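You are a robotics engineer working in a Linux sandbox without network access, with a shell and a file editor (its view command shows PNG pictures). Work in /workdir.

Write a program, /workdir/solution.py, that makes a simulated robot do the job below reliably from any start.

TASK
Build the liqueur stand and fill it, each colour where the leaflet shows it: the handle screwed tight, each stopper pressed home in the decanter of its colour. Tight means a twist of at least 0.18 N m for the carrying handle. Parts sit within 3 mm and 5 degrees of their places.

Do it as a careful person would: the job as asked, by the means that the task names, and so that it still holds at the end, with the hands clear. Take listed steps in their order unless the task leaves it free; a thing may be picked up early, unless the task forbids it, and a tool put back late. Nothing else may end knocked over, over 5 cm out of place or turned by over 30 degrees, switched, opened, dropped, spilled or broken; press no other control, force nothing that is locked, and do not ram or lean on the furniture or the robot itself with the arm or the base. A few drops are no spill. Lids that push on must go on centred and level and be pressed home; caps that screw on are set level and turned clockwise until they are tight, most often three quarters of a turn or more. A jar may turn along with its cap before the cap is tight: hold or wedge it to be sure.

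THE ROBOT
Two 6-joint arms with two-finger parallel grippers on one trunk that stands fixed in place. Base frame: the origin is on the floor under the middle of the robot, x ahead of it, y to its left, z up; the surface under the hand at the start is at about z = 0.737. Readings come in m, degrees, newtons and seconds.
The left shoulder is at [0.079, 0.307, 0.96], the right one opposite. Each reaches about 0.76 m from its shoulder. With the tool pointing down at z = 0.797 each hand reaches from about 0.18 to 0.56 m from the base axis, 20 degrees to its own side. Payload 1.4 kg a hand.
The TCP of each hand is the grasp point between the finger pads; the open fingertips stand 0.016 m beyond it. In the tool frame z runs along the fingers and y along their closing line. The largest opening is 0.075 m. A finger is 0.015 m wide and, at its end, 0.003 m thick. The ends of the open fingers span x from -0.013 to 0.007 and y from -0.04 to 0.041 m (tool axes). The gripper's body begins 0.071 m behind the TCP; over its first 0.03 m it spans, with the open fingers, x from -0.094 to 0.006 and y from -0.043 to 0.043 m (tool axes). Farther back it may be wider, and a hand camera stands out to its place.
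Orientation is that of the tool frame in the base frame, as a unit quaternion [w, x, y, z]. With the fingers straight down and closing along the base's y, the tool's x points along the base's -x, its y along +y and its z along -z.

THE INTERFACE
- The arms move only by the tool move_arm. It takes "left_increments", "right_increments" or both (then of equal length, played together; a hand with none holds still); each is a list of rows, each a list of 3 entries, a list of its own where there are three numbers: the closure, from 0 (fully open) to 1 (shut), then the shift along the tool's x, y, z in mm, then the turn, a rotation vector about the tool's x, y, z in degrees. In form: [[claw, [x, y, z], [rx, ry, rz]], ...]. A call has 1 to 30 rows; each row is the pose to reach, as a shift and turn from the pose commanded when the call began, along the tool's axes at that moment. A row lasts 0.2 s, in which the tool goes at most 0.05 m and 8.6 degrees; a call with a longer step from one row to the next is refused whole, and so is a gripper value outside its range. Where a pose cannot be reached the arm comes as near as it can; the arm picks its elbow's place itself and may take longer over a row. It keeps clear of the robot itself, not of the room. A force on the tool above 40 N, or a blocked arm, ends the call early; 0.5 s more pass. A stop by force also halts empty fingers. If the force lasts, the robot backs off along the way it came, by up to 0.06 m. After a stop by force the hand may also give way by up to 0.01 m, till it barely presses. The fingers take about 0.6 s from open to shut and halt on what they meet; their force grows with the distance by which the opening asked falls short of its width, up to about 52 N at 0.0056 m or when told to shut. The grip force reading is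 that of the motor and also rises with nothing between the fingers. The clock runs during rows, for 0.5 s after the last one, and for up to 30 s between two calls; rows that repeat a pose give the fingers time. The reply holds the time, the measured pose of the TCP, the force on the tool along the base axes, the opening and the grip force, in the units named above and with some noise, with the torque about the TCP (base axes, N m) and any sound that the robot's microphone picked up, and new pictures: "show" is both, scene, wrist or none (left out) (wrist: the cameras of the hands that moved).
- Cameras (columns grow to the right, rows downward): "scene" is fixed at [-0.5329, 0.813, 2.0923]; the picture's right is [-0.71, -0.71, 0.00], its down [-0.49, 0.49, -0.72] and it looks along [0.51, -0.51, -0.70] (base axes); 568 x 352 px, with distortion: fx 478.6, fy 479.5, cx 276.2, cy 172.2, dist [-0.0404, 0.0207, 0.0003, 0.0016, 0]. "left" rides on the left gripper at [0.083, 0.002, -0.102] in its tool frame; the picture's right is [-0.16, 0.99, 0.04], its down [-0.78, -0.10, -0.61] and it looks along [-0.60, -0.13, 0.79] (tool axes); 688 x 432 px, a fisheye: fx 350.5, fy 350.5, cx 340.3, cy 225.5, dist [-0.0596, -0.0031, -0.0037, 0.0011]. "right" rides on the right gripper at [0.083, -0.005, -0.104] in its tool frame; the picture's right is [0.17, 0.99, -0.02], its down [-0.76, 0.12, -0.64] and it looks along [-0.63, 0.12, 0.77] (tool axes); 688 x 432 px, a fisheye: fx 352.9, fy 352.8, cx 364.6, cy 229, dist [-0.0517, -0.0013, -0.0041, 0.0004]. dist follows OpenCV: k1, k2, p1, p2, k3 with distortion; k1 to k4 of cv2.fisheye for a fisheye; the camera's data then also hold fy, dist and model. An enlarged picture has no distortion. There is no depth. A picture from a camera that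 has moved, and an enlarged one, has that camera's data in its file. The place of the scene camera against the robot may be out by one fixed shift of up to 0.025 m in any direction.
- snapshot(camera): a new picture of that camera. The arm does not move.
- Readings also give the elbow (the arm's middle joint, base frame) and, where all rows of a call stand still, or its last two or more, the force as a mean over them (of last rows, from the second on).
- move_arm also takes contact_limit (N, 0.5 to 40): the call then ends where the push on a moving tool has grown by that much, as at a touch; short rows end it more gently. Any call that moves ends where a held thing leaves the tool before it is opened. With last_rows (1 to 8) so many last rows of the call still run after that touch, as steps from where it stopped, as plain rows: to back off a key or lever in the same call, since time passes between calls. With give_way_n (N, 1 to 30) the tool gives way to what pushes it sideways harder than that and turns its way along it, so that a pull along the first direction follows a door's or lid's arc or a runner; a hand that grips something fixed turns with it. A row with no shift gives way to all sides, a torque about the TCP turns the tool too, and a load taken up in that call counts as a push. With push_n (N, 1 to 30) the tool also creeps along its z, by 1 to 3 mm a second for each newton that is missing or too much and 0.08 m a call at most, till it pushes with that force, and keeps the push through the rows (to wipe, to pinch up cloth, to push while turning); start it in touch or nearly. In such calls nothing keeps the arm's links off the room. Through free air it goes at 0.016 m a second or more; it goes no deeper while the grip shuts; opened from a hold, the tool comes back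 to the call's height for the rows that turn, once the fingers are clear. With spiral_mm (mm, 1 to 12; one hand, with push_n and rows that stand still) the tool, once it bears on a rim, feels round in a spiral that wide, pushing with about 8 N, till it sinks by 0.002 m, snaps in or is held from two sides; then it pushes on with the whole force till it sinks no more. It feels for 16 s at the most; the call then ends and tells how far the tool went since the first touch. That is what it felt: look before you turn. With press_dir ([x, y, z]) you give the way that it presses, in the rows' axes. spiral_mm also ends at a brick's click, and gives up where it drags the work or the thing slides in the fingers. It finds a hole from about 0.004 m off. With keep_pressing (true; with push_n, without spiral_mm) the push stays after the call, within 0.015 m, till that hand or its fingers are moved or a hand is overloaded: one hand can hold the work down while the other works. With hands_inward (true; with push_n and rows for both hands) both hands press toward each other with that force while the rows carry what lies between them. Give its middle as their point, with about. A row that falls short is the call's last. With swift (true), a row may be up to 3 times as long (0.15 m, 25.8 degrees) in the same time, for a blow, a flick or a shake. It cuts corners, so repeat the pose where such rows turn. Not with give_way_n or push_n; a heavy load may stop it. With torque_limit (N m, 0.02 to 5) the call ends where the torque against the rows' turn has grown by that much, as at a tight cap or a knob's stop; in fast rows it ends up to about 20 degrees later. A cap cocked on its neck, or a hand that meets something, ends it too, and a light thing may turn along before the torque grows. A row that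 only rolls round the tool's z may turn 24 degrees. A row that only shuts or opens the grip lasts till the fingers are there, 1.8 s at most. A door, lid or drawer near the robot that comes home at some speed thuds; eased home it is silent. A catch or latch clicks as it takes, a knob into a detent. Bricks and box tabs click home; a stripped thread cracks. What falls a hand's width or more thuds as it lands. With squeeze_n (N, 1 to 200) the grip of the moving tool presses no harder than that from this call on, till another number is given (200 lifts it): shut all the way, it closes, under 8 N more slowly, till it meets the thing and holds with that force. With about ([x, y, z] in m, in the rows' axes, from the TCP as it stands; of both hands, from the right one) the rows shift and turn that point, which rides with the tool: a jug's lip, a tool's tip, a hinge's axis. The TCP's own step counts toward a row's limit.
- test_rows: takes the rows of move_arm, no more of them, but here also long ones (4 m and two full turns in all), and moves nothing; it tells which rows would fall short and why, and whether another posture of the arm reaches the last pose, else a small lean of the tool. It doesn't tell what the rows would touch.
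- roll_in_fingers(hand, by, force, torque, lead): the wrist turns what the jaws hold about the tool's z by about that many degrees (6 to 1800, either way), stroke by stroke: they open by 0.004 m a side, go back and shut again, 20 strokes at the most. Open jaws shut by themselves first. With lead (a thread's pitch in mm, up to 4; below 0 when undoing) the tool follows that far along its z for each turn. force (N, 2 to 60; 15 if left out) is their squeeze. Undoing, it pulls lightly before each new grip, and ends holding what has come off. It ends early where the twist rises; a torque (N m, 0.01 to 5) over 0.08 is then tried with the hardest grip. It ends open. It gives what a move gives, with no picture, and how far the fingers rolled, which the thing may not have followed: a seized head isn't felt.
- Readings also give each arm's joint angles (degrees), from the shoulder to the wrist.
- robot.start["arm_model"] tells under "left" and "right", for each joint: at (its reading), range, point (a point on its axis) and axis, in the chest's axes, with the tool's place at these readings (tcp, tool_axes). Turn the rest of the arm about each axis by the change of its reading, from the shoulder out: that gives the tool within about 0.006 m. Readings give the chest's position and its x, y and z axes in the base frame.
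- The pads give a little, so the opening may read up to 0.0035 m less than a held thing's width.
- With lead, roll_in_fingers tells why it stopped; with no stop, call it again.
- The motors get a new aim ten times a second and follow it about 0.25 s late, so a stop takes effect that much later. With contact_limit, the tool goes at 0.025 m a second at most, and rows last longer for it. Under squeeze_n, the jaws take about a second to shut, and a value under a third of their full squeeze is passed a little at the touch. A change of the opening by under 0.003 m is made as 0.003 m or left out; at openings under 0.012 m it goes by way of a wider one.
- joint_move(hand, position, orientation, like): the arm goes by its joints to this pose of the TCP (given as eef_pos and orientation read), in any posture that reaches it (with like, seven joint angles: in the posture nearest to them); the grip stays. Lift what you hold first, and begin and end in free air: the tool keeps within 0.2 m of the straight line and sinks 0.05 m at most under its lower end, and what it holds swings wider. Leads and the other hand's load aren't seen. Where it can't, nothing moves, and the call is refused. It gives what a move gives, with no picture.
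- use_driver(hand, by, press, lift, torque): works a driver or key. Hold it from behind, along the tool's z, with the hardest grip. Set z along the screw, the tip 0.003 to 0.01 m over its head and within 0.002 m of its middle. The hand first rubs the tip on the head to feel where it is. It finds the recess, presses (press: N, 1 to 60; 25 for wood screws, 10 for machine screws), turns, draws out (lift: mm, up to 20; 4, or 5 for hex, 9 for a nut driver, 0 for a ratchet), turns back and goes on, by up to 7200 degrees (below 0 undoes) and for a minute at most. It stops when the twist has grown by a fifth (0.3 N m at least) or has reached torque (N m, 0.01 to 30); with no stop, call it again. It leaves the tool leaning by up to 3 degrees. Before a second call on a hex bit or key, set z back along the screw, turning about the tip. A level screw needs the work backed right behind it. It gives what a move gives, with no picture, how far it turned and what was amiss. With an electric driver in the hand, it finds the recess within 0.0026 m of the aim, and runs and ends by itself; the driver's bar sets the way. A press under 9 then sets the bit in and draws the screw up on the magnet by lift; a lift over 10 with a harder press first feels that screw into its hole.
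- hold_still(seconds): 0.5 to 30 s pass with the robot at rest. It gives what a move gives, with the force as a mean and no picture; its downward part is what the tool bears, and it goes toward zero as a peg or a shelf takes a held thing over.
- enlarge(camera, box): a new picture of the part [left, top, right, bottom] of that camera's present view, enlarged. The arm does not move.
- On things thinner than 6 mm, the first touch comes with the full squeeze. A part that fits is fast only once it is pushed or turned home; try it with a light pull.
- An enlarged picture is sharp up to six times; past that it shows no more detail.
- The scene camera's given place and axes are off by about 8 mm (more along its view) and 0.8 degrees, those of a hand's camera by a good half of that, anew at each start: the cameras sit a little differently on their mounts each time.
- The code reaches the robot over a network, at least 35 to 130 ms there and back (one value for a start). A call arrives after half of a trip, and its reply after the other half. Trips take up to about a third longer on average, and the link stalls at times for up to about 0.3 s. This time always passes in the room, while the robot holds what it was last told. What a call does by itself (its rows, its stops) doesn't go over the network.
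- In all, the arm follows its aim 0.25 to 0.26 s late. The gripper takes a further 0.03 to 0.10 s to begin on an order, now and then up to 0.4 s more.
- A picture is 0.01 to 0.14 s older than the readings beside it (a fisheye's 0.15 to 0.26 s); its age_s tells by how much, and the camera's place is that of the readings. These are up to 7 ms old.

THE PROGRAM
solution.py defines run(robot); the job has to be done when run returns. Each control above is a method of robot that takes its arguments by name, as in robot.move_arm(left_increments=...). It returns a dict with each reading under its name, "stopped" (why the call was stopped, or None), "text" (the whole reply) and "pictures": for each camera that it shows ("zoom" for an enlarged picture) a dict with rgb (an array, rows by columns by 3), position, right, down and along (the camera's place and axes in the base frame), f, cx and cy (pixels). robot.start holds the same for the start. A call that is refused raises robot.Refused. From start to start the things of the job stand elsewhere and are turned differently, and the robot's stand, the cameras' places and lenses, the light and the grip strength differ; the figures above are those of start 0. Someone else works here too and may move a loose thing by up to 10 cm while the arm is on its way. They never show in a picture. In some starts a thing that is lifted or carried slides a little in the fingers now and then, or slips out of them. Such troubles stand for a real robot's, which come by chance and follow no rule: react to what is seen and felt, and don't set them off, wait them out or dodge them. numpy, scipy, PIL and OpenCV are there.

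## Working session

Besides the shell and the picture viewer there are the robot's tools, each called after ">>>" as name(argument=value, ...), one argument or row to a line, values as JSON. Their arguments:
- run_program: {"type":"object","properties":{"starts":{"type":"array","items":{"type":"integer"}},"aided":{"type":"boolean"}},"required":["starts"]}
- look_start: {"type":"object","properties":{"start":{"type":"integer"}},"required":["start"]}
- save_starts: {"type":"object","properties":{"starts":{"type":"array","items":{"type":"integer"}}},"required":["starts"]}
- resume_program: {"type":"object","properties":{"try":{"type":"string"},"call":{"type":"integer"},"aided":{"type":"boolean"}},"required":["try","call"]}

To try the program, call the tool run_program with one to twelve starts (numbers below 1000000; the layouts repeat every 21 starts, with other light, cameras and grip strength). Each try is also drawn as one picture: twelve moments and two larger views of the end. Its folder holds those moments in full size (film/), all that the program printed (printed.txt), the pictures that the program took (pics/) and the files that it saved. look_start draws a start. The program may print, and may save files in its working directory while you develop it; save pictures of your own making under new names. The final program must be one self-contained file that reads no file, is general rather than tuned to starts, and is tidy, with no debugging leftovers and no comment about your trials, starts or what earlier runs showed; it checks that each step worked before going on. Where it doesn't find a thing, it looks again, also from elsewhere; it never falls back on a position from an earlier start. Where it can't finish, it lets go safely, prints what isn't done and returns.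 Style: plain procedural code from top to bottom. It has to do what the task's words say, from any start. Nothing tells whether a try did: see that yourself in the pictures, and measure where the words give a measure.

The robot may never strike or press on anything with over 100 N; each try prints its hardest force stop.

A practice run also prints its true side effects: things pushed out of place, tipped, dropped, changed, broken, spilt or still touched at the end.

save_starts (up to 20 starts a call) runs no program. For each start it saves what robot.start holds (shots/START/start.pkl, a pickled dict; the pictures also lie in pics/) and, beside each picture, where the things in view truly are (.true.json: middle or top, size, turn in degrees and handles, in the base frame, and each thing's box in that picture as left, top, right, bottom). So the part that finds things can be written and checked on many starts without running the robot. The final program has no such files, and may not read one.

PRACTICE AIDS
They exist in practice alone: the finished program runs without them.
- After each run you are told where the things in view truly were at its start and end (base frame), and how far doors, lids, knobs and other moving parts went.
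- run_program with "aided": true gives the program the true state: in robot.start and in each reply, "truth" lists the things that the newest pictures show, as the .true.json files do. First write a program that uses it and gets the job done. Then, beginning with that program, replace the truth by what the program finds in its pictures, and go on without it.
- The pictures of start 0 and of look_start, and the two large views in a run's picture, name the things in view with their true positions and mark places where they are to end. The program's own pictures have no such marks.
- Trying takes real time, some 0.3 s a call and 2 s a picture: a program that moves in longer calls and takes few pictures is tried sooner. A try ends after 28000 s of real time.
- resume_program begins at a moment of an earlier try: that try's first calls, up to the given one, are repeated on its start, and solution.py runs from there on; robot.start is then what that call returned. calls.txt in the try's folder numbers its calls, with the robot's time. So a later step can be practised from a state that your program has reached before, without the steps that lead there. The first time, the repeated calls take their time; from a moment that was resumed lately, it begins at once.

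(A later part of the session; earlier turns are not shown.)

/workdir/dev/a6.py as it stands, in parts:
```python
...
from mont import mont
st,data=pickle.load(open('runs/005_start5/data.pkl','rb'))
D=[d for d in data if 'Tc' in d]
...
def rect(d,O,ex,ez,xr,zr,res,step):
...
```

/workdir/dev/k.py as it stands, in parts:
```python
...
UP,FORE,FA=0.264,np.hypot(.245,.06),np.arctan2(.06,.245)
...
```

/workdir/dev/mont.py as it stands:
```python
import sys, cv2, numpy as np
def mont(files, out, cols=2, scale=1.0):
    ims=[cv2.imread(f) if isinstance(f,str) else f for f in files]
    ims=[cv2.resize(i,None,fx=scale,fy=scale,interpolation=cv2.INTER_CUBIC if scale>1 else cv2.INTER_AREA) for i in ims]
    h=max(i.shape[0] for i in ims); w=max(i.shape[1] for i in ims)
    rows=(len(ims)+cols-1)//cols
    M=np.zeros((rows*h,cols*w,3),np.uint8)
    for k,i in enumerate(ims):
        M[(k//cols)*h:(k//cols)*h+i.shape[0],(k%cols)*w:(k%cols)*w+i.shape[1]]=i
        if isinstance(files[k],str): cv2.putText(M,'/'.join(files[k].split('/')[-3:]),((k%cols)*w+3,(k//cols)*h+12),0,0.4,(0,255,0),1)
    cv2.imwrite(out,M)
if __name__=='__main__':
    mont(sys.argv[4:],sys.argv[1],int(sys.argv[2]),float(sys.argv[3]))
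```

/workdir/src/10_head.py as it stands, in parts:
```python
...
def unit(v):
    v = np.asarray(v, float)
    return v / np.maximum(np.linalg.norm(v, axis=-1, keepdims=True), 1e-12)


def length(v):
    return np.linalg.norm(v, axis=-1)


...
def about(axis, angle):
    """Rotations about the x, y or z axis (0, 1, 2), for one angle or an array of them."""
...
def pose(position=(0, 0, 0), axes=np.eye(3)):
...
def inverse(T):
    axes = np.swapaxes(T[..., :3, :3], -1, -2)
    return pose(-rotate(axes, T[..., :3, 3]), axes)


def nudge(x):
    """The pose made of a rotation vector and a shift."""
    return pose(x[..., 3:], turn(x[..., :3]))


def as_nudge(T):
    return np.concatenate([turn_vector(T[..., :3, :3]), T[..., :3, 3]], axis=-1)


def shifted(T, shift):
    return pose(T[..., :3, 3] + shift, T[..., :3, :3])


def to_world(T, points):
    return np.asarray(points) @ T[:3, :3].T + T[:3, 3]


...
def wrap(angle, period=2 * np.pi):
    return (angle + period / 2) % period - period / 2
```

View /workdir/v/a.png

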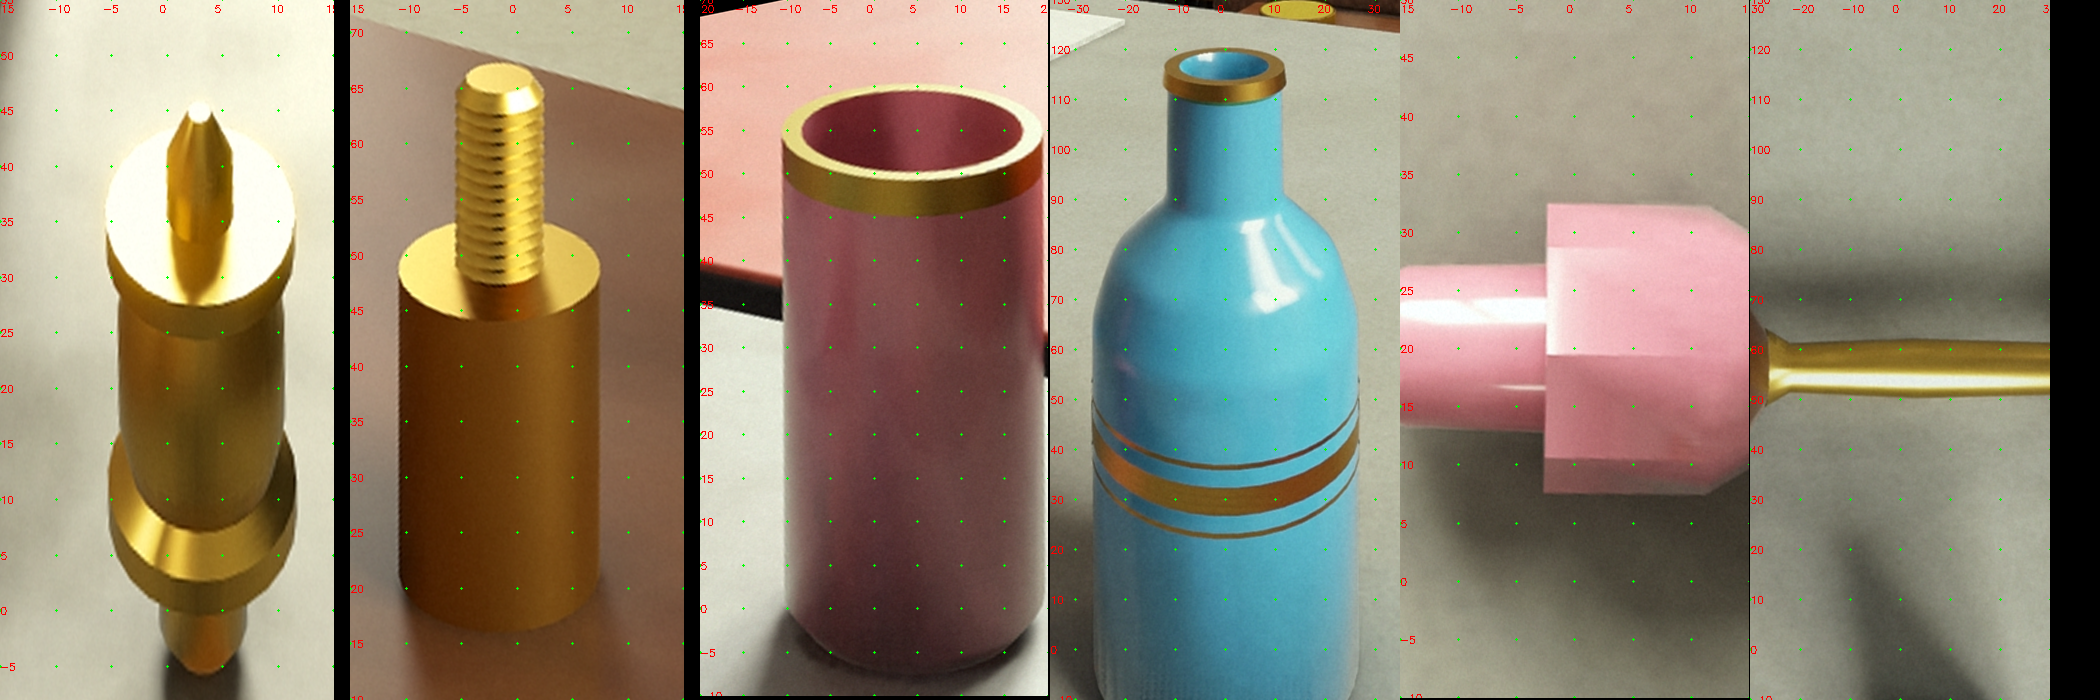

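View /workdir/v/b.png

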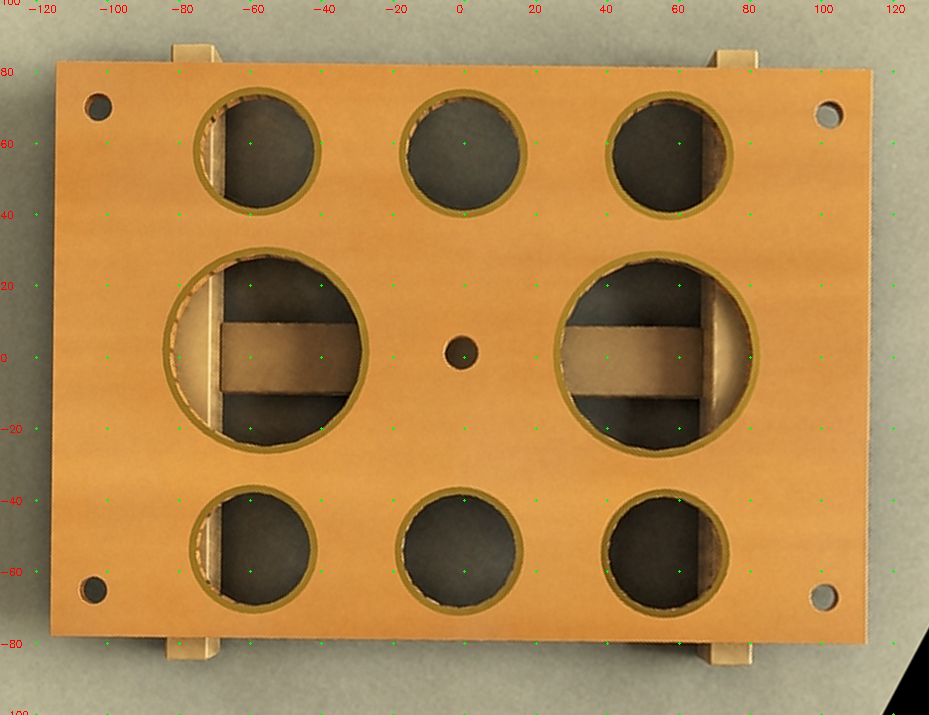

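```bash
cd /workdir; cat > src/20_shapes.py <<'E'
# ---------------------------------------------------------------- shapes of the things
# All in mm for a set of nominal size; world["scale"] is measured on the base.

# Turned parts: (height, radius) from the foot up, and which of these corners are eight-sided.
PROFILE = {
    "pillar": [(0, 2.2), (2.5, 3.8), (10, 3.8), (10, 8), (13, 8), (15, 6), (24, 7.2), (33, 6),
               (35, 8), (38, 8), (38, 2.9), (43, 2.9), (48, 1.1)],
    "glass": [(0, 13), (2, 15), (52, 15), (56, 15), (56, 12.5)],
    "decanter": [(0, 24), (2, 26), (41, 26), (47, 26), (66, 26), (76, 24), (84, 18.5), (91, 11.3),
                 (114, 11), (114, 12), (117.6, 12), (117.6, 9)],
    "stopper": [(0, 5.7), (3, 7.1), (15, 7.1), (15, 12.5), (28, 12.5), (36.5, 7.2), (36.5, 4.6), (38, 3.5)],
    "handle": [(0, 16), (6, 16), (6, 8.5), (19, 8.5), (24, 5), (70, 5.6), (90, 4.5), (95, 7),
               (95, 10), (99, 16), (113, 16), (119, 9)],
    "post": [(22, 9), (50, 9), (50, 4), (65, 4), (67, 2.9)],
}
EIGHT_SIDED = {"stopper": (3, 4, 5), "handle": (8, 9, 10, 11)}
GILT_BORDERS = {"glass": (2,), "decanter": (2, 3)}

# Slabs: half length, half width, thickness; and their holes: x, y, radius.
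SLAB = {"base": (122, 87, 22), "plate": (115, 81, 5), "rack": (140, 22, 20)}
CORNERS = [(x, y) for x in (-103, 103) for y in (-68, 68)]
BACK_ROW = [(-58, 56), (0, 56), (58, 56)]
FRONT_ROW = [(-58, -56), (0, -56), (58, -56)]
MIDDLE_ROW = [(-55, 0), (55, 0)]
HOLES = {
    "base": [(x, y, 4.1) for x, y in CORNERS],
    "plate": ([(x, y, 4.0) for x, y in CORNERS] + [(0, 0, 4.8)]
              + [(x, y, 16) for x, y in BACK_ROW + FRONT_ROW] + [(x, y, 27) for x, y in MIDDLE_ROW]),
    "rack": [],
}
GILT_RING = 2.0


def sized(mm):
    return np.asarray(mm, float) * MM * world["scale"]


def height_of(kind):
    return float(sized(PROFILE[kind][-1][0] if kind in PROFILE else SLAB[kind][2]))


def radius_of(kind):
    return float(sized(max(r for _, r in PROFILE[kind])))


def middle_of(thing):
    return to_world(thing["T"], np.mean(bounds(thing), axis=0))


def upright(thing):
    return thing["T"][2, 2] > 0.7


def bounds(thing):
    kind = thing["kind"]
    if kind in PROFILE:
        r = radius_of(kind)
        return np.array([[-r, -r, 0], [r, r, height_of(kind)]])
    if kind in SLAB:
        a, b, c = sized(SLAB[kind])
        return np.array([[-a, -b, 0], [a, b, height_of("post") if kind == "base" else c]])
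    return np.asarray(thing["box"], float)


def box_distance(points, low, high):
    out = np.maximum(low - points, points - high)
    return length(np.maximum(out, 0)) + np.minimum(out.max(-1), 0)


def turned_distance(kind, points):
    profile = sized(PROFILE[kind])
    r, z = np.hypot(points[..., 0], points[..., 1]), points[..., 2]
    if kind in EIGHT_SIDED:
        z0, z1 = profile[[EIGHT_SIDED[kind][0], EIGHT_SIDED[kind][-1]], 0]
        flat = np.cos(wrap(np.arctan2(points[..., 1], points[..., 0]), np.pi / 4))
        r = np.where((z > z0) & (z < z1), r * flat, r)
    chain = np.vstack([[profile[0, 0], 0], profile, [profile[-1, 0], 0]])
    step = np.diff(chain, axis=0)
    dz, dr = z[..., None] - chain[:-1, 0], r[..., None] - chain[:-1, 1]
    along = np.clip((dz * step[:, 0] + dr * step[:, 1]) / ((step ** 2).sum(1) + 1e-15), 0, 1)
    gap = np.sqrt(((dz - along * step[:, 0]) ** 2 + (dr - along * step[:, 1]) ** 2).min(-1))
    heights = profile[:, 0] + 1e-9 * np.arange(len(profile))
    return np.where(r < np.interp(z, heights, profile[:, 1], left=-1, right=-1), -gap, gap)


def finger_distance(points, opening):
    """Both fingers and their cross bar, in the tool frame."""
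    x, y, z = points[..., 0], np.abs(points[..., 1]) - opening / 2, points[..., 2]
    slant = np.minimum((-0.021 + z - x) * 0.707, (0.005 + z - 0.55 * x) * 0.876)
    thick = np.maximum(0.003 + 0.17 * (TIP - z), 0.0047 - 0.335 * z)
    finger = np.maximum.reduce([x - 0.007, z - TIP, slant, -y, (y - thick) * 0.95, -0.097 - x, -0.07 - z])
    bar = box_distance(points, np.array([-0.097, -0.045, -0.09]), np.array([0.007, 0.045, -0.055]))
    return np.minimum(finger, bar)


def distance(thing, points):
    """Signed distance from a thing's surface, of points given in its own frame."""
    kind = thing["kind"]
    if kind in PROFILE:
        return turned_distance(kind, points)
    if kind == "fingers":
        return finger_distance(points, thing["opening"])
    if kind not in SLAB:
        return box_distance(points, *bounds(thing))
    a, b, c = sized(SLAB[kind])
    gap = box_distance(points, np.array([-a, -b, 0]), np.array([a, b, c]))
    if kind == "base":
        return np.minimum(gap, turned_distance("post", points))
    for x, y, r in sized(HOLES[kind]).reshape(-1, 3):
        gap = np.maximum(gap, r - np.hypot(points[..., 0] - x, points[..., 1] - y))
    return gap


def hides(thing, eye, points, margin):
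    """Which points the thing, grown by margin, hides from the eye (all in the thing's frame)."""
    low, high = bounds(thing) + [[-abs(margin)], [abs(margin)]]
    ray = eye - points
    ray[np.abs(ray) < 1e-9] = 1e-9
    a, b = (low - points) / ray, (high - points) / ray
    enter, leave = np.maximum(np.minimum(a, b).max(1), 0), np.minimum(np.maximum(a, b).min(1), 1)
    hidden = enter < leave
    if hidden.any():
        share = enter[hidden, None] + (leave - enter)[hidden, None] * np.linspace(0.05, 1, 22) ** 1.5
        samples = points[hidden, None] + ray[hidden, None] * share[..., None]
        hidden[hidden] = (distance(thing, samples) < margin).any(1)
    return hidden


def line_points(a, b, step):
    a, b = np.asarray(a, float), np.asarray(b, float)
    count = int(length(b - a) / step + 0.7)
    share = (np.arange(count)[:, None] + 0.5) / max(count, 1)
    return np.hstack([a + share * (b - a), np.tile(unit(b - a), (count, 1))])


def ring_points(x, y, z, r, step, eight_sided=False):
    count = 8 * max(1, int(2 * np.pi * r / step / 8 + 0.7))
    angle = (np.arange(count) + 0.5) * 2 * np.pi / count + np.pi / 8
    normal = angle - wrap(angle, np.pi / 4) if eight_sided else angle
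    reach = r / np.cos(angle - normal)
    return np.stack([x + reach * np.cos(angle), y + reach * np.sin(angle), z + 0 * angle,
                     -np.sin(normal), np.cos(normal), 0 * angle], axis=1)


def turned_outline(kind, eye, step):
    profile = sized(PROFILE[kind])
    eight = EIGHT_SIDED.get(kind, ())
    chain = np.vstack([[profile[0, 0], 0], profile, [profile[-1, 0], 0]])
    normals = unit(np.diff(chain, axis=0)) * [1, -1]
    far, bearing = np.hypot(eye[0], eye[1]), np.arctan2(eye[1], eye[0])
    parts = []
    for i, (z, r) in enumerate(profile):
        ring = ring_points(0, 0, z, r, step, i in eight)
        outward = ring[:, 4] * eye[0] - ring[:, 3] * eye[1] - r
        below, above = (nr * outward + nz * (eye[2] - z) > 0 for nr, nz in normals[i:i + 2])
        marked = normals[i] @ normals[i + 1] < 0.72 or i in GILT_BORDERS.get(kind, ()) or i == len(profile) - 1
        parts.append(ring[below | above if marked else below != above])
        nr, nz = normals[i + 1]
        if i + 1 == len(profile) or nr < 0.05:
            continue
        cosine = (r - nz * (eye[2] - z) / nr) / max(far, 1e-9)
        if abs(cosine) < 1:
            for angle in (bearing + np.arccos(cosine), bearing - np.arccos(cosine)):
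                wide = 1.0
                if i in eight and i + 1 in eight:
                    angle, wide = angle - wrap(angle - np.pi / 8, np.pi / 4), 1 / np.cos(np.pi / 8)
                ends = [(wide * q * np.cos(angle), wide * q * np.sin(angle), h) for h, q in profile[i:i + 2]]
                parts.append(line_points(*ends, step))
    return parts


def slab_outline(kind, eye, step, pixel):
    a, b, c = sized(SLAB[kind])
    face = c if eye[2] > c / 2 else 0.0
    corners = np.array([[a, b, face], [-a, b, face], [-a, -b, face], [a, -b, face]])
    parts = []
    for p, q in zip(corners, np.roll(corners, -1, axis=0)):
        outward = np.cross(unit(q - p), UP)
        side_width = c * (unit(eye - (p + q) / 2) @ outward)
        # A side that shows only as a sliver puts two edges too close together to tell apart.
        if not 0 < side_width < 5 * pixel:
            parts.append(line_points(p, q, 2 * step))
    for x, y, r in HOLES[kind]:
        gilt = GILT_RING if r > 10 and face else 0
        parts.append(ring_points(*sized([x, y]), face, sized(r + gilt), step * (1.5 if r > 10 else 0.4)))
    return parts + (turned_outline("post", eye, step * 0.6) if kind == "base" else [])


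def outline(kind, eye, step, pixel=0.0):
    """Points and directions along the edges that a thing shows to an eye, in its own frame."""
    edges = np.vstack(turned_outline(kind, eye, step) if kind in PROFILE else slab_outline(kind, eye, step, pixel))
    edges = edges[~hides({"kind": kind}, eye, edges[:, :3], -0.08 * MM)]
    return edges[:, :3], edges[:, 3:]


E
cat > src/30_fit.py <<'E'
# ---------------------------------------------------------------- fitting shapes to pictures

def project(view, points):
    """Pixels of points given in the camera's frame."""
    return view["f"] * points[..., :2] / np.maximum(points[..., 2:], 1e-3) + view["centre"]


def in_picture(view, pixels, border=3):
    return ((pixels > border) & (pixels < np.array(view["rgb"].shape[1::-1]) - 1 - border)).all(-1)


def sample(image, pixels):
    pixels = np.asarray(pixels, np.float32)
    flat = pixels.reshape(-1, pixels.shape[-2], 2)
    values = cv2.remap(image, flat, None, cv2.INTER_LINEAR, borderMode=cv2.BORDER_REPLICATE)
    return values.reshape(pixels.shape[:-1] + image.shape[2:])


def contrast(view, blur):
    """Brightness and two colour differences, weighted so that a change of colour counts most."""
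    if blur not in view["cache"]:
        mix = np.array([[0.2, 0.2, 0.2], [1.0, -1.0, 0.0], [0.5, 0.5, -1.0]], np.float32)
        view["cache"][blur] = cv2.GaussianBlur(cv2.transform(view["rgb"].astype(np.float32), mix), (0, 0), blur)
    return view["cache"][blur]


def unhidden(view, points, skip=None):
    """Which points (camera frame) are hidden neither by the fingers nor by another known thing."""
    free = np.ones(len(points), bool)
    for thing in view["fingers"] + world["things"]:
        if thing is not skip and thing["T"] is not None and not thing.get("rough"):
            local = inverse(thing["T"]) @ view["T"]
            margin = 0.8 * MM if thing["kind"] == "fingers" or thing["kind"] in PROFILE else -MM
            free[free] = ~hides(thing, local[:3, 3], to_world(local, points[free]), margin)
    return free


def seen_outline(view, thing, X, spacing):
    """The edge points of a thing at pose X in the camera's frame that this picture can show."""
    eye = inverse(X)[:3, 3]
    pixel = max(to_world(X, np.mean(bounds(thing), axis=0))[2], 0.08) / view["f"]
    points, along = outline(thing["kind"], eye, min(spacing * pixel, 5 * MM), pixel)
    placed = to_world(X, points)
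    keep = in_picture(view, project(view, placed), 5) & (placed[:, 2] > 0.02)
    keep[keep] = unhidden(view, placed[keep], thing)
    return points[keep], along[keep]


def pixels_and_normals(view, X, points, along):
    pixels = project(view, to_world(X, points))
    tangent = unit(project(view, to_world(X, points + 1e-4 * along)) - pixels)
    return pixels, tangent[:, ::-1] * [1, -1]


def edge_profiles(view, pixels, normals, reach):
    """Edge strength across each outline point; edges that run another way count less."""
    blur = 0.8 if reach < 5 else 1.4 if reach < 14 else 2.5
    image = contrast(view, blur)
    offsets = np.linspace(-1.2, 1.2, 25) * reach
    tangent = normals[:, None, ::-1] * [1, -1] * blur
    across = normals[:, None] * blur * 0.7
    middle = pixels[:, None] + normals[:, None] * offsets[:, None]
    a, b, c, d = (sample(image, middle + i * across + j * tangent) for i in (1, -1) for j in (1, -1))
    return offsets, np.maximum(length(a + b - c - d) - 0.7 * length(a - b + c - d), 0)


def nearest_edges(view, pixels, normals, reach):
    """For each outline point: how far off its edge lies, and how clear that edge is (0 to 1)."""
    offsets, strength = edge_profiles(view, pixels, normals, reach)
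    before, here, after = strength[:, :-2], strength[:, 1:-1], strength[:, 2:]
    merit = np.sqrt(here) * (here >= before) * (here > after) * np.exp(-0.5 * (offsets[1:-1] / reach / 0.8) ** 2)
    best = np.arange(len(pixels)), merit.argmax(1)
    a, b, c = before[best], here[best], after[best]
    fine = np.clip(0.5 * (a - c) / np.minimum(a - 2 * b + c, -1e-6), -0.5, 0.5)
    return offsets[1:-1][best[1]] + fine * (offsets[1] - offsets[0]), (merit[best] > 0) * b ** 2 / (b ** 2 + 50)


def edge_map(view, shrink):
    """How clearly an edge of each of eight directions passes each pixel of the shrunk picture."""
    key = ("edges", shrink)
    if key not in view["cache"]:
        image = cv2.resize(contrast(view, 0.8), None, fx=1 / shrink, fy=1 / shrink, interpolation=cv2.INTER_AREA)
        gx, gy = cv2.Sobel(image, -1, 1, 0, scale=0.25), cv2.Sobel(image, -1, 0, 1, scale=0.25)
        total = np.ones((1, 3), np.float32)
        xx, xy, yy = (cv2.transform(g, total) for g in (gx * gx, gx * gy, gy * gy))
        layers = []
        for angle in np.arange(8) * np.pi / 4:
            match = np.maximum(((xx - yy) * float(np.cos(angle)) + xy * float(2 * np.sin(angle))) / (xx + yy + 60), 0)
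            layers.append((255 * cv2.GaussianBlur(match * match, (0, 0), 0.7)).astype(np.uint8))
        view["cache"][key] = np.array(layers)
    return view["cache"][key]


def edge_support(view, pixels, normals, shrink):
    layers = edge_map(view, shrink)
    layer = np.rint(np.arctan2(normals[..., 1], normals[..., 0]) * 8 / np.pi).astype(int) % 8
    cell = np.clip(((pixels + 0.5) / shrink).astype(np.int32), 0, np.array(layers.shape[:0:-1]) - 1)
    return layers[layer, cell[..., 1], cell[..., 0]] / np.float32(255)


def slide_outline(view, thing, X, doubt):
    """Shift the thing across the line of sight, within doubt, to where its outline fits best."""
    points, along = seen_outline(view, thing, X, 9)
    if len(points) < 12:
        return X
    pixels, normals = pixels_and_normals(view, X, points, along)
    pixel = to_world(X, points)[:, 2].mean() / view["f"]
    reach = doubt / pixel
    shrink = 1 if reach < 10 else 2 if reach < 30 else 4
    steps = np.arange(-int(reach / shrink), int(reach / shrink) + 1) * shrink
    shifts = np.array(list(itertools.product(steps, steps)), np.float32)
    score = edge_support(view, pixels.astype(np.float32) + shifts[:, None], normals, shrink).mean(1)
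    best = shifts[np.argmax(score * (1 - 0.12 * (length(shifts) / reach) ** 2))]
    return shifted(X, np.append(best * pixel, 0))


def fit(view, thing, spread, doubt=0.0, reaches=(9, 5, 3, 2, 2)):
    """Fit a thing's outline to one picture, starting from where it is thought to be.

    spread is how far its turn (degrees) and place (mm) may be out, along its own axes about its
    middle. Returns its pose in the camera's frame, the share of its outline that was matched,
    and the information that the picture holds on that pose; None where too little of it shows.
    """
    centre = pose(np.mean(bounds(thing), axis=0))
    start = inverse(view["T"]) @ thing["T"]
    stiffness = np.diag(1 / (np.asarray(spread, float) * np.repeat([DEG, MM], 3)) ** 2)
    X = slide_outline(view, thing, start, doubt) if doubt else start
    for reach in reaches:
        points, along = seen_outline(view, thing, X, 7)
        if len(points) < 12:
            return None
        pixels, normals = pixels_and_normals(view, X, points, along)
        offset, clear = nearest_edges(view, pixels, normals, reach)
        found = pixels + normals * offset[:, None]
        # Neighbouring edge points err together, so many of them count as few.
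        worth = min(1.0, 40 / len(points)) / 0.4 ** 2
        for _ in range(3):
            placed = to_world(X, points)
            miss = ((found - project(view, placed)) * normals).sum(1)
            slope = np.column_stack([normals, -(normals * placed[:, :2]).sum(1) / placed[:, 2]])
            slope = (slope * view["f"] / placed[:, 2:]) @ X[:3, :3]
            J = np.hstack([np.cross(points - centre[:3, 3], slope), slope])
            weight = worth * clear / (1 + (miss / (0.15 + 0.3 * reach)) ** 2) ** 1.5
            info = J.T @ (J * weight[:, None])
            pull = as_nudge(inverse(X @ centre) @ start @ centre)
            step = np.linalg.solve(info + stiffness, J.T @ (weight * miss) + stiffness @ pull)
            X = X @ centre @ nudge(step) @ inverse(centre)
    tolerance = max(1.0, 0.15 * MM * view["f"] / placed[:, 2].mean())
    return {"X": X, "T": view["T"] @ X, "match": float(np.mean(clear * (np.abs(miss) < tolerance))),
            "info": info, "centre": centre, "count": len(points)}


E
cat > dev/lib.py <<'E'
import glob, pickle, time, sys, json
for _f in sorted(glob.glob('/workdir/src/*.py')): exec(compile(open(_f).read(),_f,'exec'))
from mont import mont
np.set_printoptions(precision=3,suppress=True,linewidth=200)
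if 'TIP' not in globals(): TIP=.016
def draw(view,things,im=None,col=(0,255,0),spacing=7):
    if im is None: im=view['rgb'][...,::-1].copy()
    for t in things:
        if t['T'] is None or (t['kind'] not in PROFILE and t['kind'] not in SLAB): continue
        X=inverse(view['T'])@t['T'];P,D=seen_outline(view,t,X,spacing)
        for u in project(view,to_world(X,P)): cv2.circle(im,(int(round(u[0]*8)),int(round(u[1]*8))),7,col,-1,cv2.LINE_AA,3)
    return im
E
cat > dev/a7.py <<'E'
exec(open('/workdir/dev/lib.py').read())
st,data=pickle.load(open('runs/005_start5/data.pkl','rb'))
D=[d for d in data if 'Tc' in d]
world.update(scale=.2322/.244,things=[])
ims=[];obs=[]
for d in D:
    c=d['z'];v={'rgb':c['rgb'],'f':c['f'],'centre':np.array([c['cx'],c['cy']]),'T':d['Tc'],'cache':{},'fingers':[]}
    k=d['name'].split()[-1];t=d['t']
    R=about(2,t['yaw']*DEG)@about(1,t['tilt']*DEG);th={'kind':k}
    th['T']=pose(t['centre'],R)@pose(-np.mean(bounds(th),0))
    t0=time.time();r=fit(v,th,[1,1,2,5,5,5],7*MM,(14,9,5,3,2,2))
    print(k,round(r['match'],2),r['count'],as_nudge(inverse(th['T'])@r['T'])/np.repeat([DEG,MM],3),round(time.time()-t0,2))
    th['T']=r['T'];ims.append(draw(v,[th]));v['cache']={};obs.append((v,th))
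pickle.dump(obs,open('v/geo.pkl','wb'))
mont([ims[i] for i in (0,3,4,6,7,9,10,12,13,15,16,1)],'v/a.png',4,.72)
E
python3 dev/a7.py
```

```text
pillar 0.61 315 [ 1.472  4.253 -0.     7.414  1.497  7.608] 0.06
pillar 0.68 274 [-0.806 -0.884  0.001  3.27   4.318 12.226] 0.05
plate 0.96 406 [-0.002 -0.005 -0.59  -0.925  1.528 -2.721] 0.05
plate 0.95 351 [-0.211 -0.204 -0.271 -1.146  0.694 -4.19 ] 0.04
base 0.74 449 [ 0.547  0.252 -0.121 -0.939 -1.261 -0.618] 0.08
base 0.72 387 [ 1.211 -0.399 -3.648 -0.059 -0.893 -1.464] 0.08
stopper 0.21 238 [ 0.522  0.279 -0.269  0.116 -1.195 -1.395] 0.04
stopper 0.19 320 [-2.478 -0.494  1.416 -0.347  2.069 -2.692] 0.05
stopper 0.18 326 [-1.759  0.25  -5.786 -0.717 -2.908 -3.906] 0.06
glass 0.76 409 [-0.381  0.776  0.    -4.386  1.798 -0.561] 0.05
glass 0.62 378 [-0.582 -0.455 -0.003 -3.102  1.879 -1.251] 0.04
glass 0.5 402 [ 0.274  0.61   0.    -4.61   5.328  0.481] 0.05
decanter 0.65 391 [-0.131 -0.106 -0.01  -1.993 -0.912 -0.08 ] 0.05
decanter 0.52 374 [ 0.027 -0.549 -0.001  2.936 -5.882  0.211] 0.06
decanter 0.51 369 [ 0.019 -0.687 -0.002 -1.327 -2.393 -2.774] 0.06
handle 0.51 329 [ 0.337  1.086  0.38  -0.1    3.191 -3.298] 0.06
handle 0.2 319 [ 1.381  1.058  1.207 -6.991  4.031 -1.969] 0.05
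handle 0.43 316 [ 0.065  1.176  2.065  1.154  1.112 -3.063] 0.05
```

View /workdir/v/a.png

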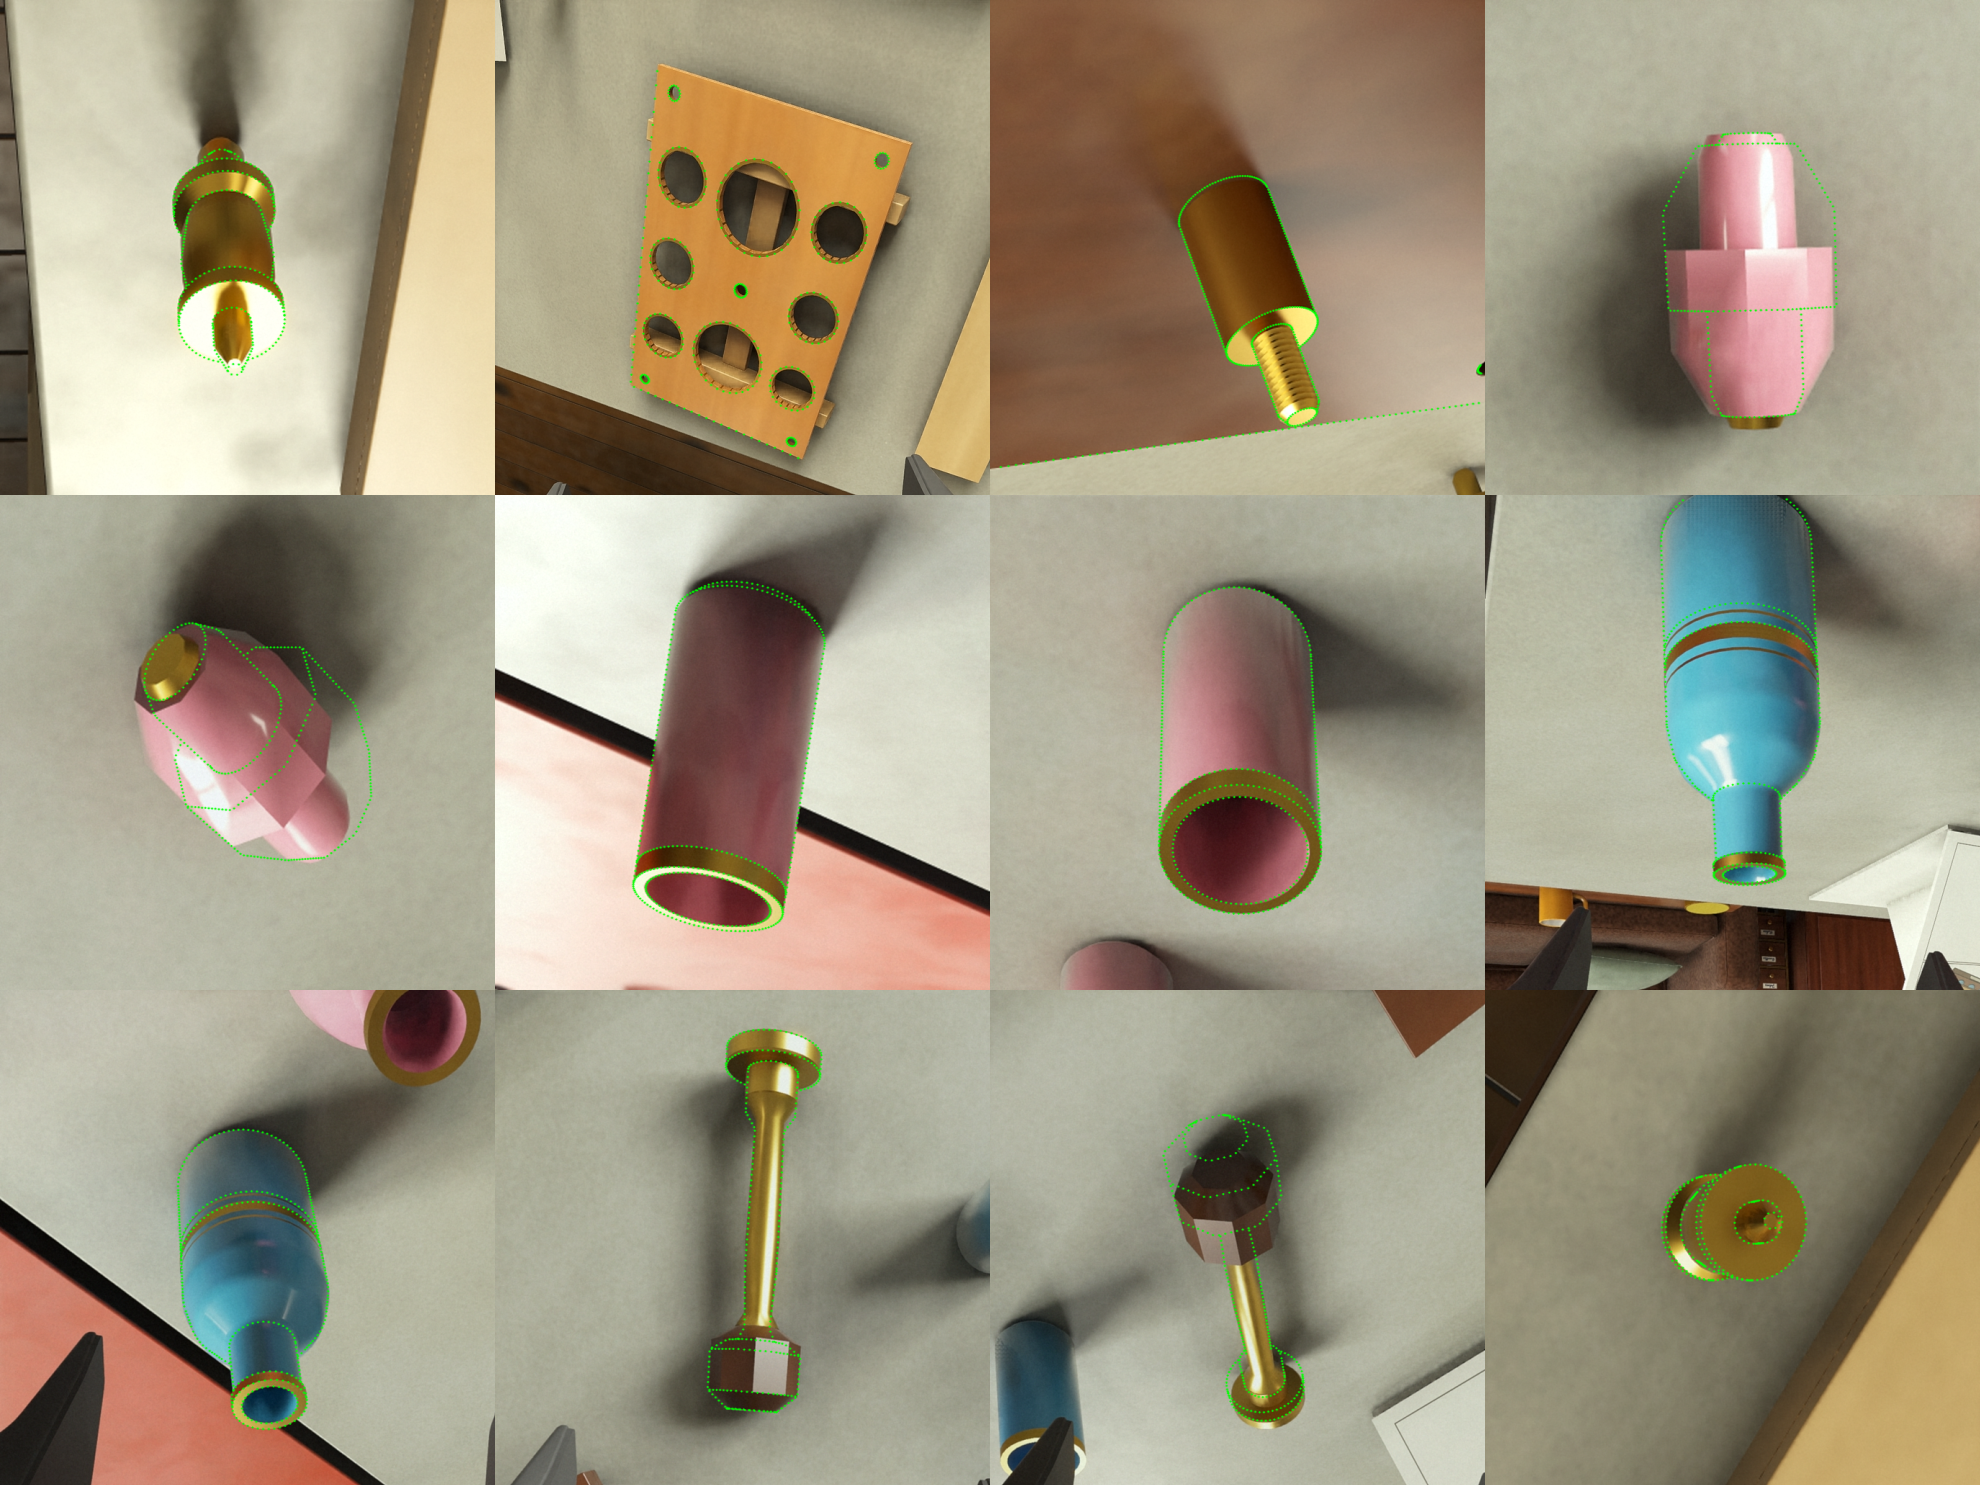

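```bash
cd /workdir; python3 - <<'E'
s=open('dev/a6.py').read()
s=s[:s.index('ims=[]')]+'''
ims=[]
for i,L,xr,zr,res,step,sg in [(6,38,(-16,16),(-5,43),.07,5,-1),(15,118.5,(-22,22),(-10,125),.1,5,1)]:
    d=D[i];a=np.radians(d['t']['yaw']);ez=sg*np.array([np.cos(a),np.sin(a),0]);
    ims.append(rect(d,np.array(d['t']['centre'])-ez*L*s/2000,ez,np.cross(ez,[0,0,1]),zr,xr,res,step))
    print((d['Tc'][:3,3]-d['t']['centre'])@ez)
mont(ims,'v/a.png',1)
'''
open('dev/a6b.py','w').write(s)
E
python3 dev/a6b.py
```

```text
-0.005035790501520059
0.06091014739254634
```

View /workdir/v/a.png

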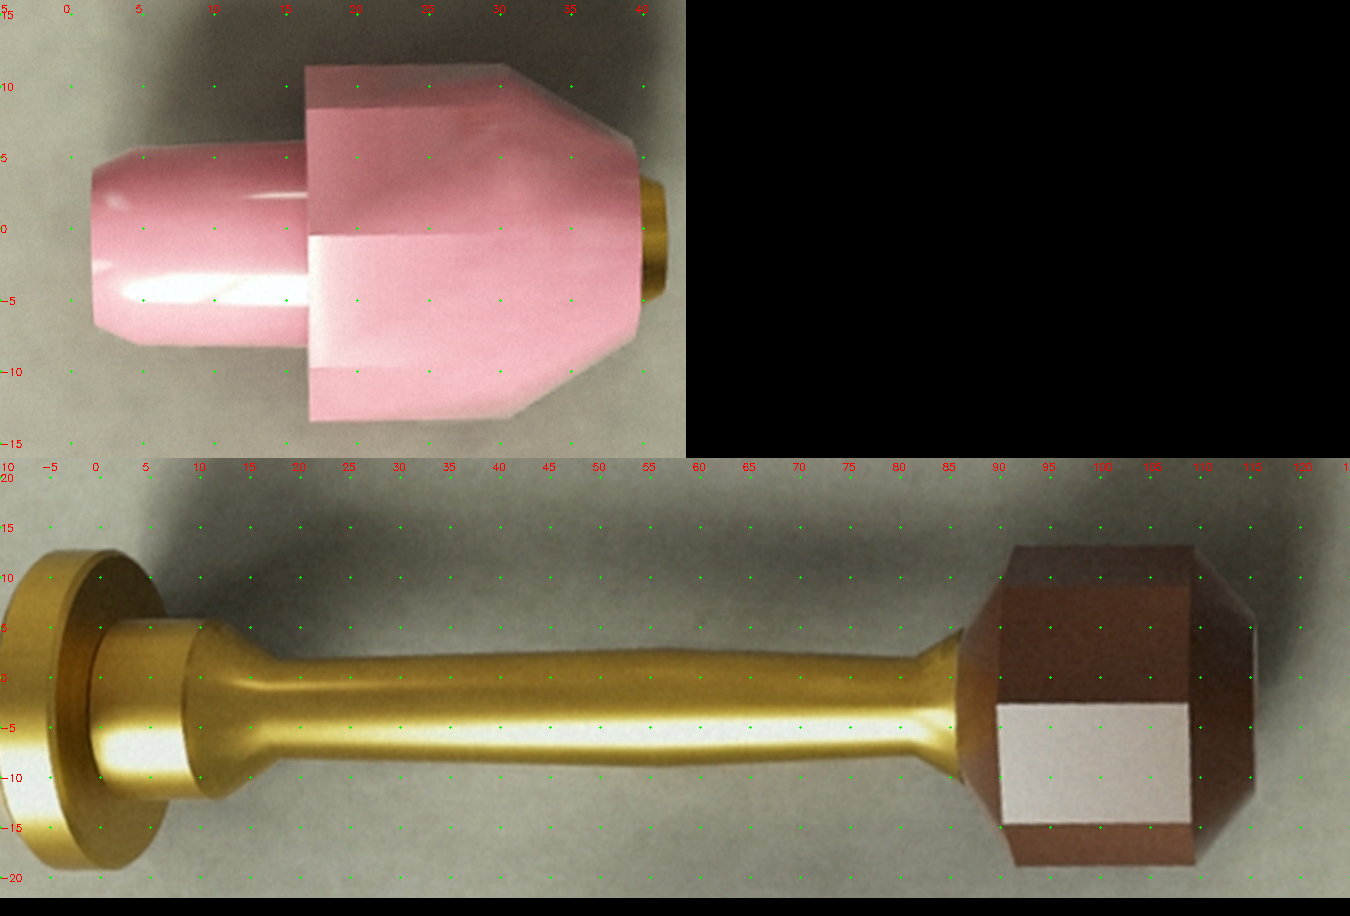

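```bash
cd /workdir; cat > dev/rep.py <<'E'
def rep(f,*pairs):
    f='/workdir/src/'+f if '/' not in f else f
    s=open(f).read()
    for a,b in zip(pairs[::2],pairs[1::2]):
        assert s.count(a)==1,(s.count(a),a)
        s=s.replace(a,b)
    open(f,'w').write(s)
def setfn(f,name,text):
    import re
    f='/workdir/src/'+f if '/' not in f else f
    s=open(f).read()
    m=re.search(r'^def '+name+r'\(.*?(?=^\S|\Z)',s,re.S|re.M) if False else None
    i=s.index('\ndef '+name+'(')+1
    m=re.search(r'\n\n\n(?=\S|\Z)',s[i:])
    j=i+m.end() if m else len(s)
    open(f,'w').write(s[:i]+(text.strip('\n')+'\n\n\n' if text.strip() else '')+s[j:])
E
cd dev; python3 - <<'E'
from rep import *
rep('20_shapes.py','''[(0, 5.7), (3, 7.1), (15, 7.1), (15, 12.5), (28, 12.5), (36.5, 7.2), (36.5, 4.6), (38, 3.5)]''','''[(0, 5.5), (3.2, 7.0), (15, 7.25), (15, 12.5), (29, 12.5), (38, 7), (38, 4.4), (40, 3.8)]''',
'''[(0, 16), (6, 16), (6, 8.5), (19, 8.5), (24, 5), (70, 5.6), (90, 4.5), (95, 7),
               (95, 10), (99, 16), (113, 16), (119, 9)]''','''[(0, 16), (5, 16), (6, 15), (6, 9), (15, 9), (21, 5), (59, 6), (85, 4.9), (90, 8),
               (95, 16), (113, 16), (119, 9)]''',
'''        flat = np.cos(wrap(np.arctan2(points[..., 1], points[..., 0]), np.pi / 4))
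''','''        flat = np.cos(wrap(np.arctan2(points[..., 1], points[..., 0]) - np.pi / 8, np.pi / 4)) / np.cos(np.pi / 8)
''',
''' / count + np.pi / 8
    normal = angle - wrap(angle, np.pi / 4) if eight_sided else angle
    reach = r / np.cos(angle - normal)
''',''' / count
    normal = angle - wrap(angle - np.pi / 8, np.pi / 4) if eight_sided else angle
    reach = r * np.cos(np.pi / 8) / np.cos(angle - normal) if eight_sided else r
''',
'''        cosine = (r - nz * (eye[2] - z) / nr) / max(far, 1e-9)
        if abs(cosine) < 1:
            for angle in (bearing + np.arccos(cosine), bearing - np.arccos(cosine)):
                wide = 1.0
                if i in eight and i + 1 in eight:
                    angle, wide = angle - wrap(angle - np.pi / 8, np.pi / 4), 1 / np.cos(np.pi / 8)
                ends = [(wide * q * np.cos(angle), wide * q * np.sin(angle), h) for h, q in profile[i:i + 2]]
                parts.append(line_points(*ends, step))
''','''        cosine = (r - nz * (eye[2] - z) / nr) / max(far, 1e-9)
        angles = bearing + np.arccos(cosine) * np.array([1, -1]) if abs(cosine) < 1 else np.zeros(0)
        if i in eight and i + 1 in eight:
            angles = np.arange(8) * np.pi / 4 if nr > 0.99 else angles - wrap(angles, np.pi / 4)
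        for angle in angles:
            parts.append(line_points(*[(q * np.cos(angle), q * np.sin(angle), h) for h, q in profile[i:i + 2]], step))
''','(41, 26), (47, 26)','(44, 26), (50, 26)')
E
cd ..; cat > dev/geofit.py <<'E'
def geofit(kind,obs,fixed=(),rounds=5,sig=.5):
    """obs: (view,thing,scale). Refines PROFILE[kind]."""
    key='post' if kind=='base' else kind
    P0=np.array(PROFILE[key],float);n=len(P0)
    for it in range(rounds):
        P=np.array(PROFILE[key],float);A=np.eye(2*n)/sig**2;b=(P0-P).ravel()/sig**2;ms=[]
        for i in range(n-1):
            for c in(0,1):
                if P0[i,c]==P0[i+1,c]:
                    e=np.zeros(2*n);e[2*i+c]=1;e[2*i+2+c]=-1;A+=np.outer(e,e)*1e8
        for i,c in fixed: A[2*i+c,2*i+c]+=1e8
        for v,th,sc in obs:
            world['scale']=sc
            rc=[8,5,3,2,2,2,2,2][it]
            r=fit(v,th,[3,3,10,10,10,10],0,(rc,rc,2));th['T']=r['T'];X=r['X'];ms.append(r['match'])
            p,al=seen_outline(v,th,X,4)
            u,nm=pixels_and_normals(v,X,p,al);miss,clear=nearest_edges(v,u,nm,rc);pl=to_world(X,p)
            sl=(np.c_[nm,-(nm*pl[:,:2]).sum(1)/pl[:,2]]*v['f']/pl[:,2:])@X[:3,:3]
            J=np.c_[np.cross(p-r['centre'][:3,3],sl),sl]
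            zr=np.c_[p[:,2],np.hypot(p[:,0],p[:,1])]/sized(1);st=np.diff(P,axis=0)
            t=np.clip(((zr[:,None]-P[:-1])*st).sum(2)/(st**2).sum(1),0,1);d=length((zr[:,None]-P[:-1]-t[...,None]*st)*[10,1]);k=d.argmin(1);t=t[np.arange(len(p)),k]
            Jp=np.zeros((len(p),n,2));g=np.c_[sl[:,2],(sl[:,:2]*unit(p[:,:2])).sum(1)]*sized(1)*(zr[:,1:]<30)
            Jp[np.arange(len(p)),k]+=g*(1-t)[:,None];Jp[np.arange(len(p)),k+1]+=g*t[:,None];Jp=Jp.reshape(len(p),-1)
            w=clear/(1+(miss/(.4*rc))**2)*.3
            K=np.linalg.inv(J.T@(J*w[:,None])+np.diag([1e3,1e3,10,1e4,1e4,1e4]));C=Jp.T@(J*w[:,None])
            A+=Jp.T@(Jp*w[:,None])-C@K@C.T;b+=Jp.T@(w*miss)-C@K@J.T@(w*miss)
            v['cache']={}
        PROFILE[key]=[tuple(x) for x in (P+np.linalg.solve(A,b).reshape(n,2)).round(2).tolist()]
    print(kind,np.round(ms,2),PROFILE[key])
E
cat > dev/a8.py <<'E'
exec(open('/workdir/dev/lib.py').read());exec(open('dev/geofit.py').read())
st,data=pickle.load(open('runs/005_start5/data.pkl','rb'))
D=[d for d in data if 'Tc' in d]
world.update(scale=.2322/.244,things=[])
obs=[]
for d in D:
    c=d['z'];v={'rgb':c['rgb'],'f':c['f'],'centre':np.array([c['cx'],c['cy']]),'T':d['Tc'],'cache':{},'fingers':[]}
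    k=d['name'].split()[-1];t=d['t'];rs=[]
    for roll in (0,11,22,33) if k in EIGHT_SIDED else (0,):
        R=about(2,t['yaw']*DEG+(np.pi if k=='stopper' else 0))@about(1,t['tilt']*DEG)@about(2,roll*DEG);th={'kind':k}
        th['T']=pose(t['centre'],R)@pose(-np.mean(bounds(th),0))
        rs.append(fit(v,th,[1,1,10,5,5,5],9*MM,(14,9,5,3,2,2)))
    print(k,[round(r['match'],2) for r in rs])
    th['T']=max(rs,key=lambda r:r['match'])['T'];obs.append((v,th,world['scale']))
for k,fx in [('pillar',[(9,0),(9,1)]),('glass',[(3,0),(0,0)]),('decanter',[(0,0),(1,1)]),('stopper',[(0,0),(3,1)]),('handle',[(0,0),(0,1)]),('base',[(0,1),(4,0)])]:
    geofit(k,[o for o in obs if o[1]['kind']==k],fx,7)
mont([draw(obs[i][0],[obs[i][1]]) for i in (0,6,7,12,15,16)],'v/a.png',3,.8)
E
python3 dev/a8.py
```

```text
pillar [0.32]
pillar [0.33]
plate [0.96]
plate [0.95]
base [0.74]
base [0.69]
stopper [0.82, 0.71, 0.64, 0.73]
stopper [0.72, 0.72, 0.34, 0.37]
stopper [0.7, 0.7, 0.37, 0.7]
glass [0.52]
glass [0.59]
glass [0.51]
decanter [0.42]
decanter [0.5]
decanter [0.55]
handle [0.73, 0.73, 0.74, 0.73]
handle [0.45, 0.44, 0.37, 0.35]
handle [0.69, 0.69, 0.5, 0.69]
pillar [0.52 0.74] [(0.0, 2.2), (2.52, 3.83), (10.51, 3.83), (10.51, 8.12), (13.63, 8.12), (15.01, 6.53), (23.47, 7.43), (33.38, 6.84), (34.88, 8.0), (38.0, 8.0), (38.0, 2.85), (42.99, 2.85), (47.12, 0.92)]
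glass [0.89 0.79 0.73] [(-0.0, 12.94), (2.61, 15.04), (51.97, 15.04), (56.0, 15.04), (56.0, 12.79)]
decanter [0.59 0.54 0.62] [(0.0, 23.99), (2.19, 26.0), (44.49, 26.0), (49.45, 26.0), (66.41, 26.0), (76.08, 23.97), (84.14, 18.72), (90.87, 11.61), (113.9, 11.34), (113.9, 12.04), (117.38, 12.04), (117.38, 8.9)]
stopper [0.82 0.79 0.79] [(0.0, 5.49), (2.83, 6.84), (15.01, 7.3), (15.01, 12.5), (28.99, 12.5), (38.01, 6.99), (38.01, 4.88), (40.01, 3.9)]
handle [0.78 0.72 0.75] [(-0.0, 16.0), (4.98, 16.0), (5.71, 15.67), (5.71, 8.78), (15.45, 8.78), (21.15, 4.97), (59.03, 5.91), (84.92, 4.91), (90.29, 8.04), (94.85, 16.13), (112.98, 16.13), (118.98, 9.05)]
base [0.83 0.77] [(22.75, 9.0), (49.88, 9.0), (49.88, 3.96), (65.48, 3.96), (67.0, 2.95)]
```

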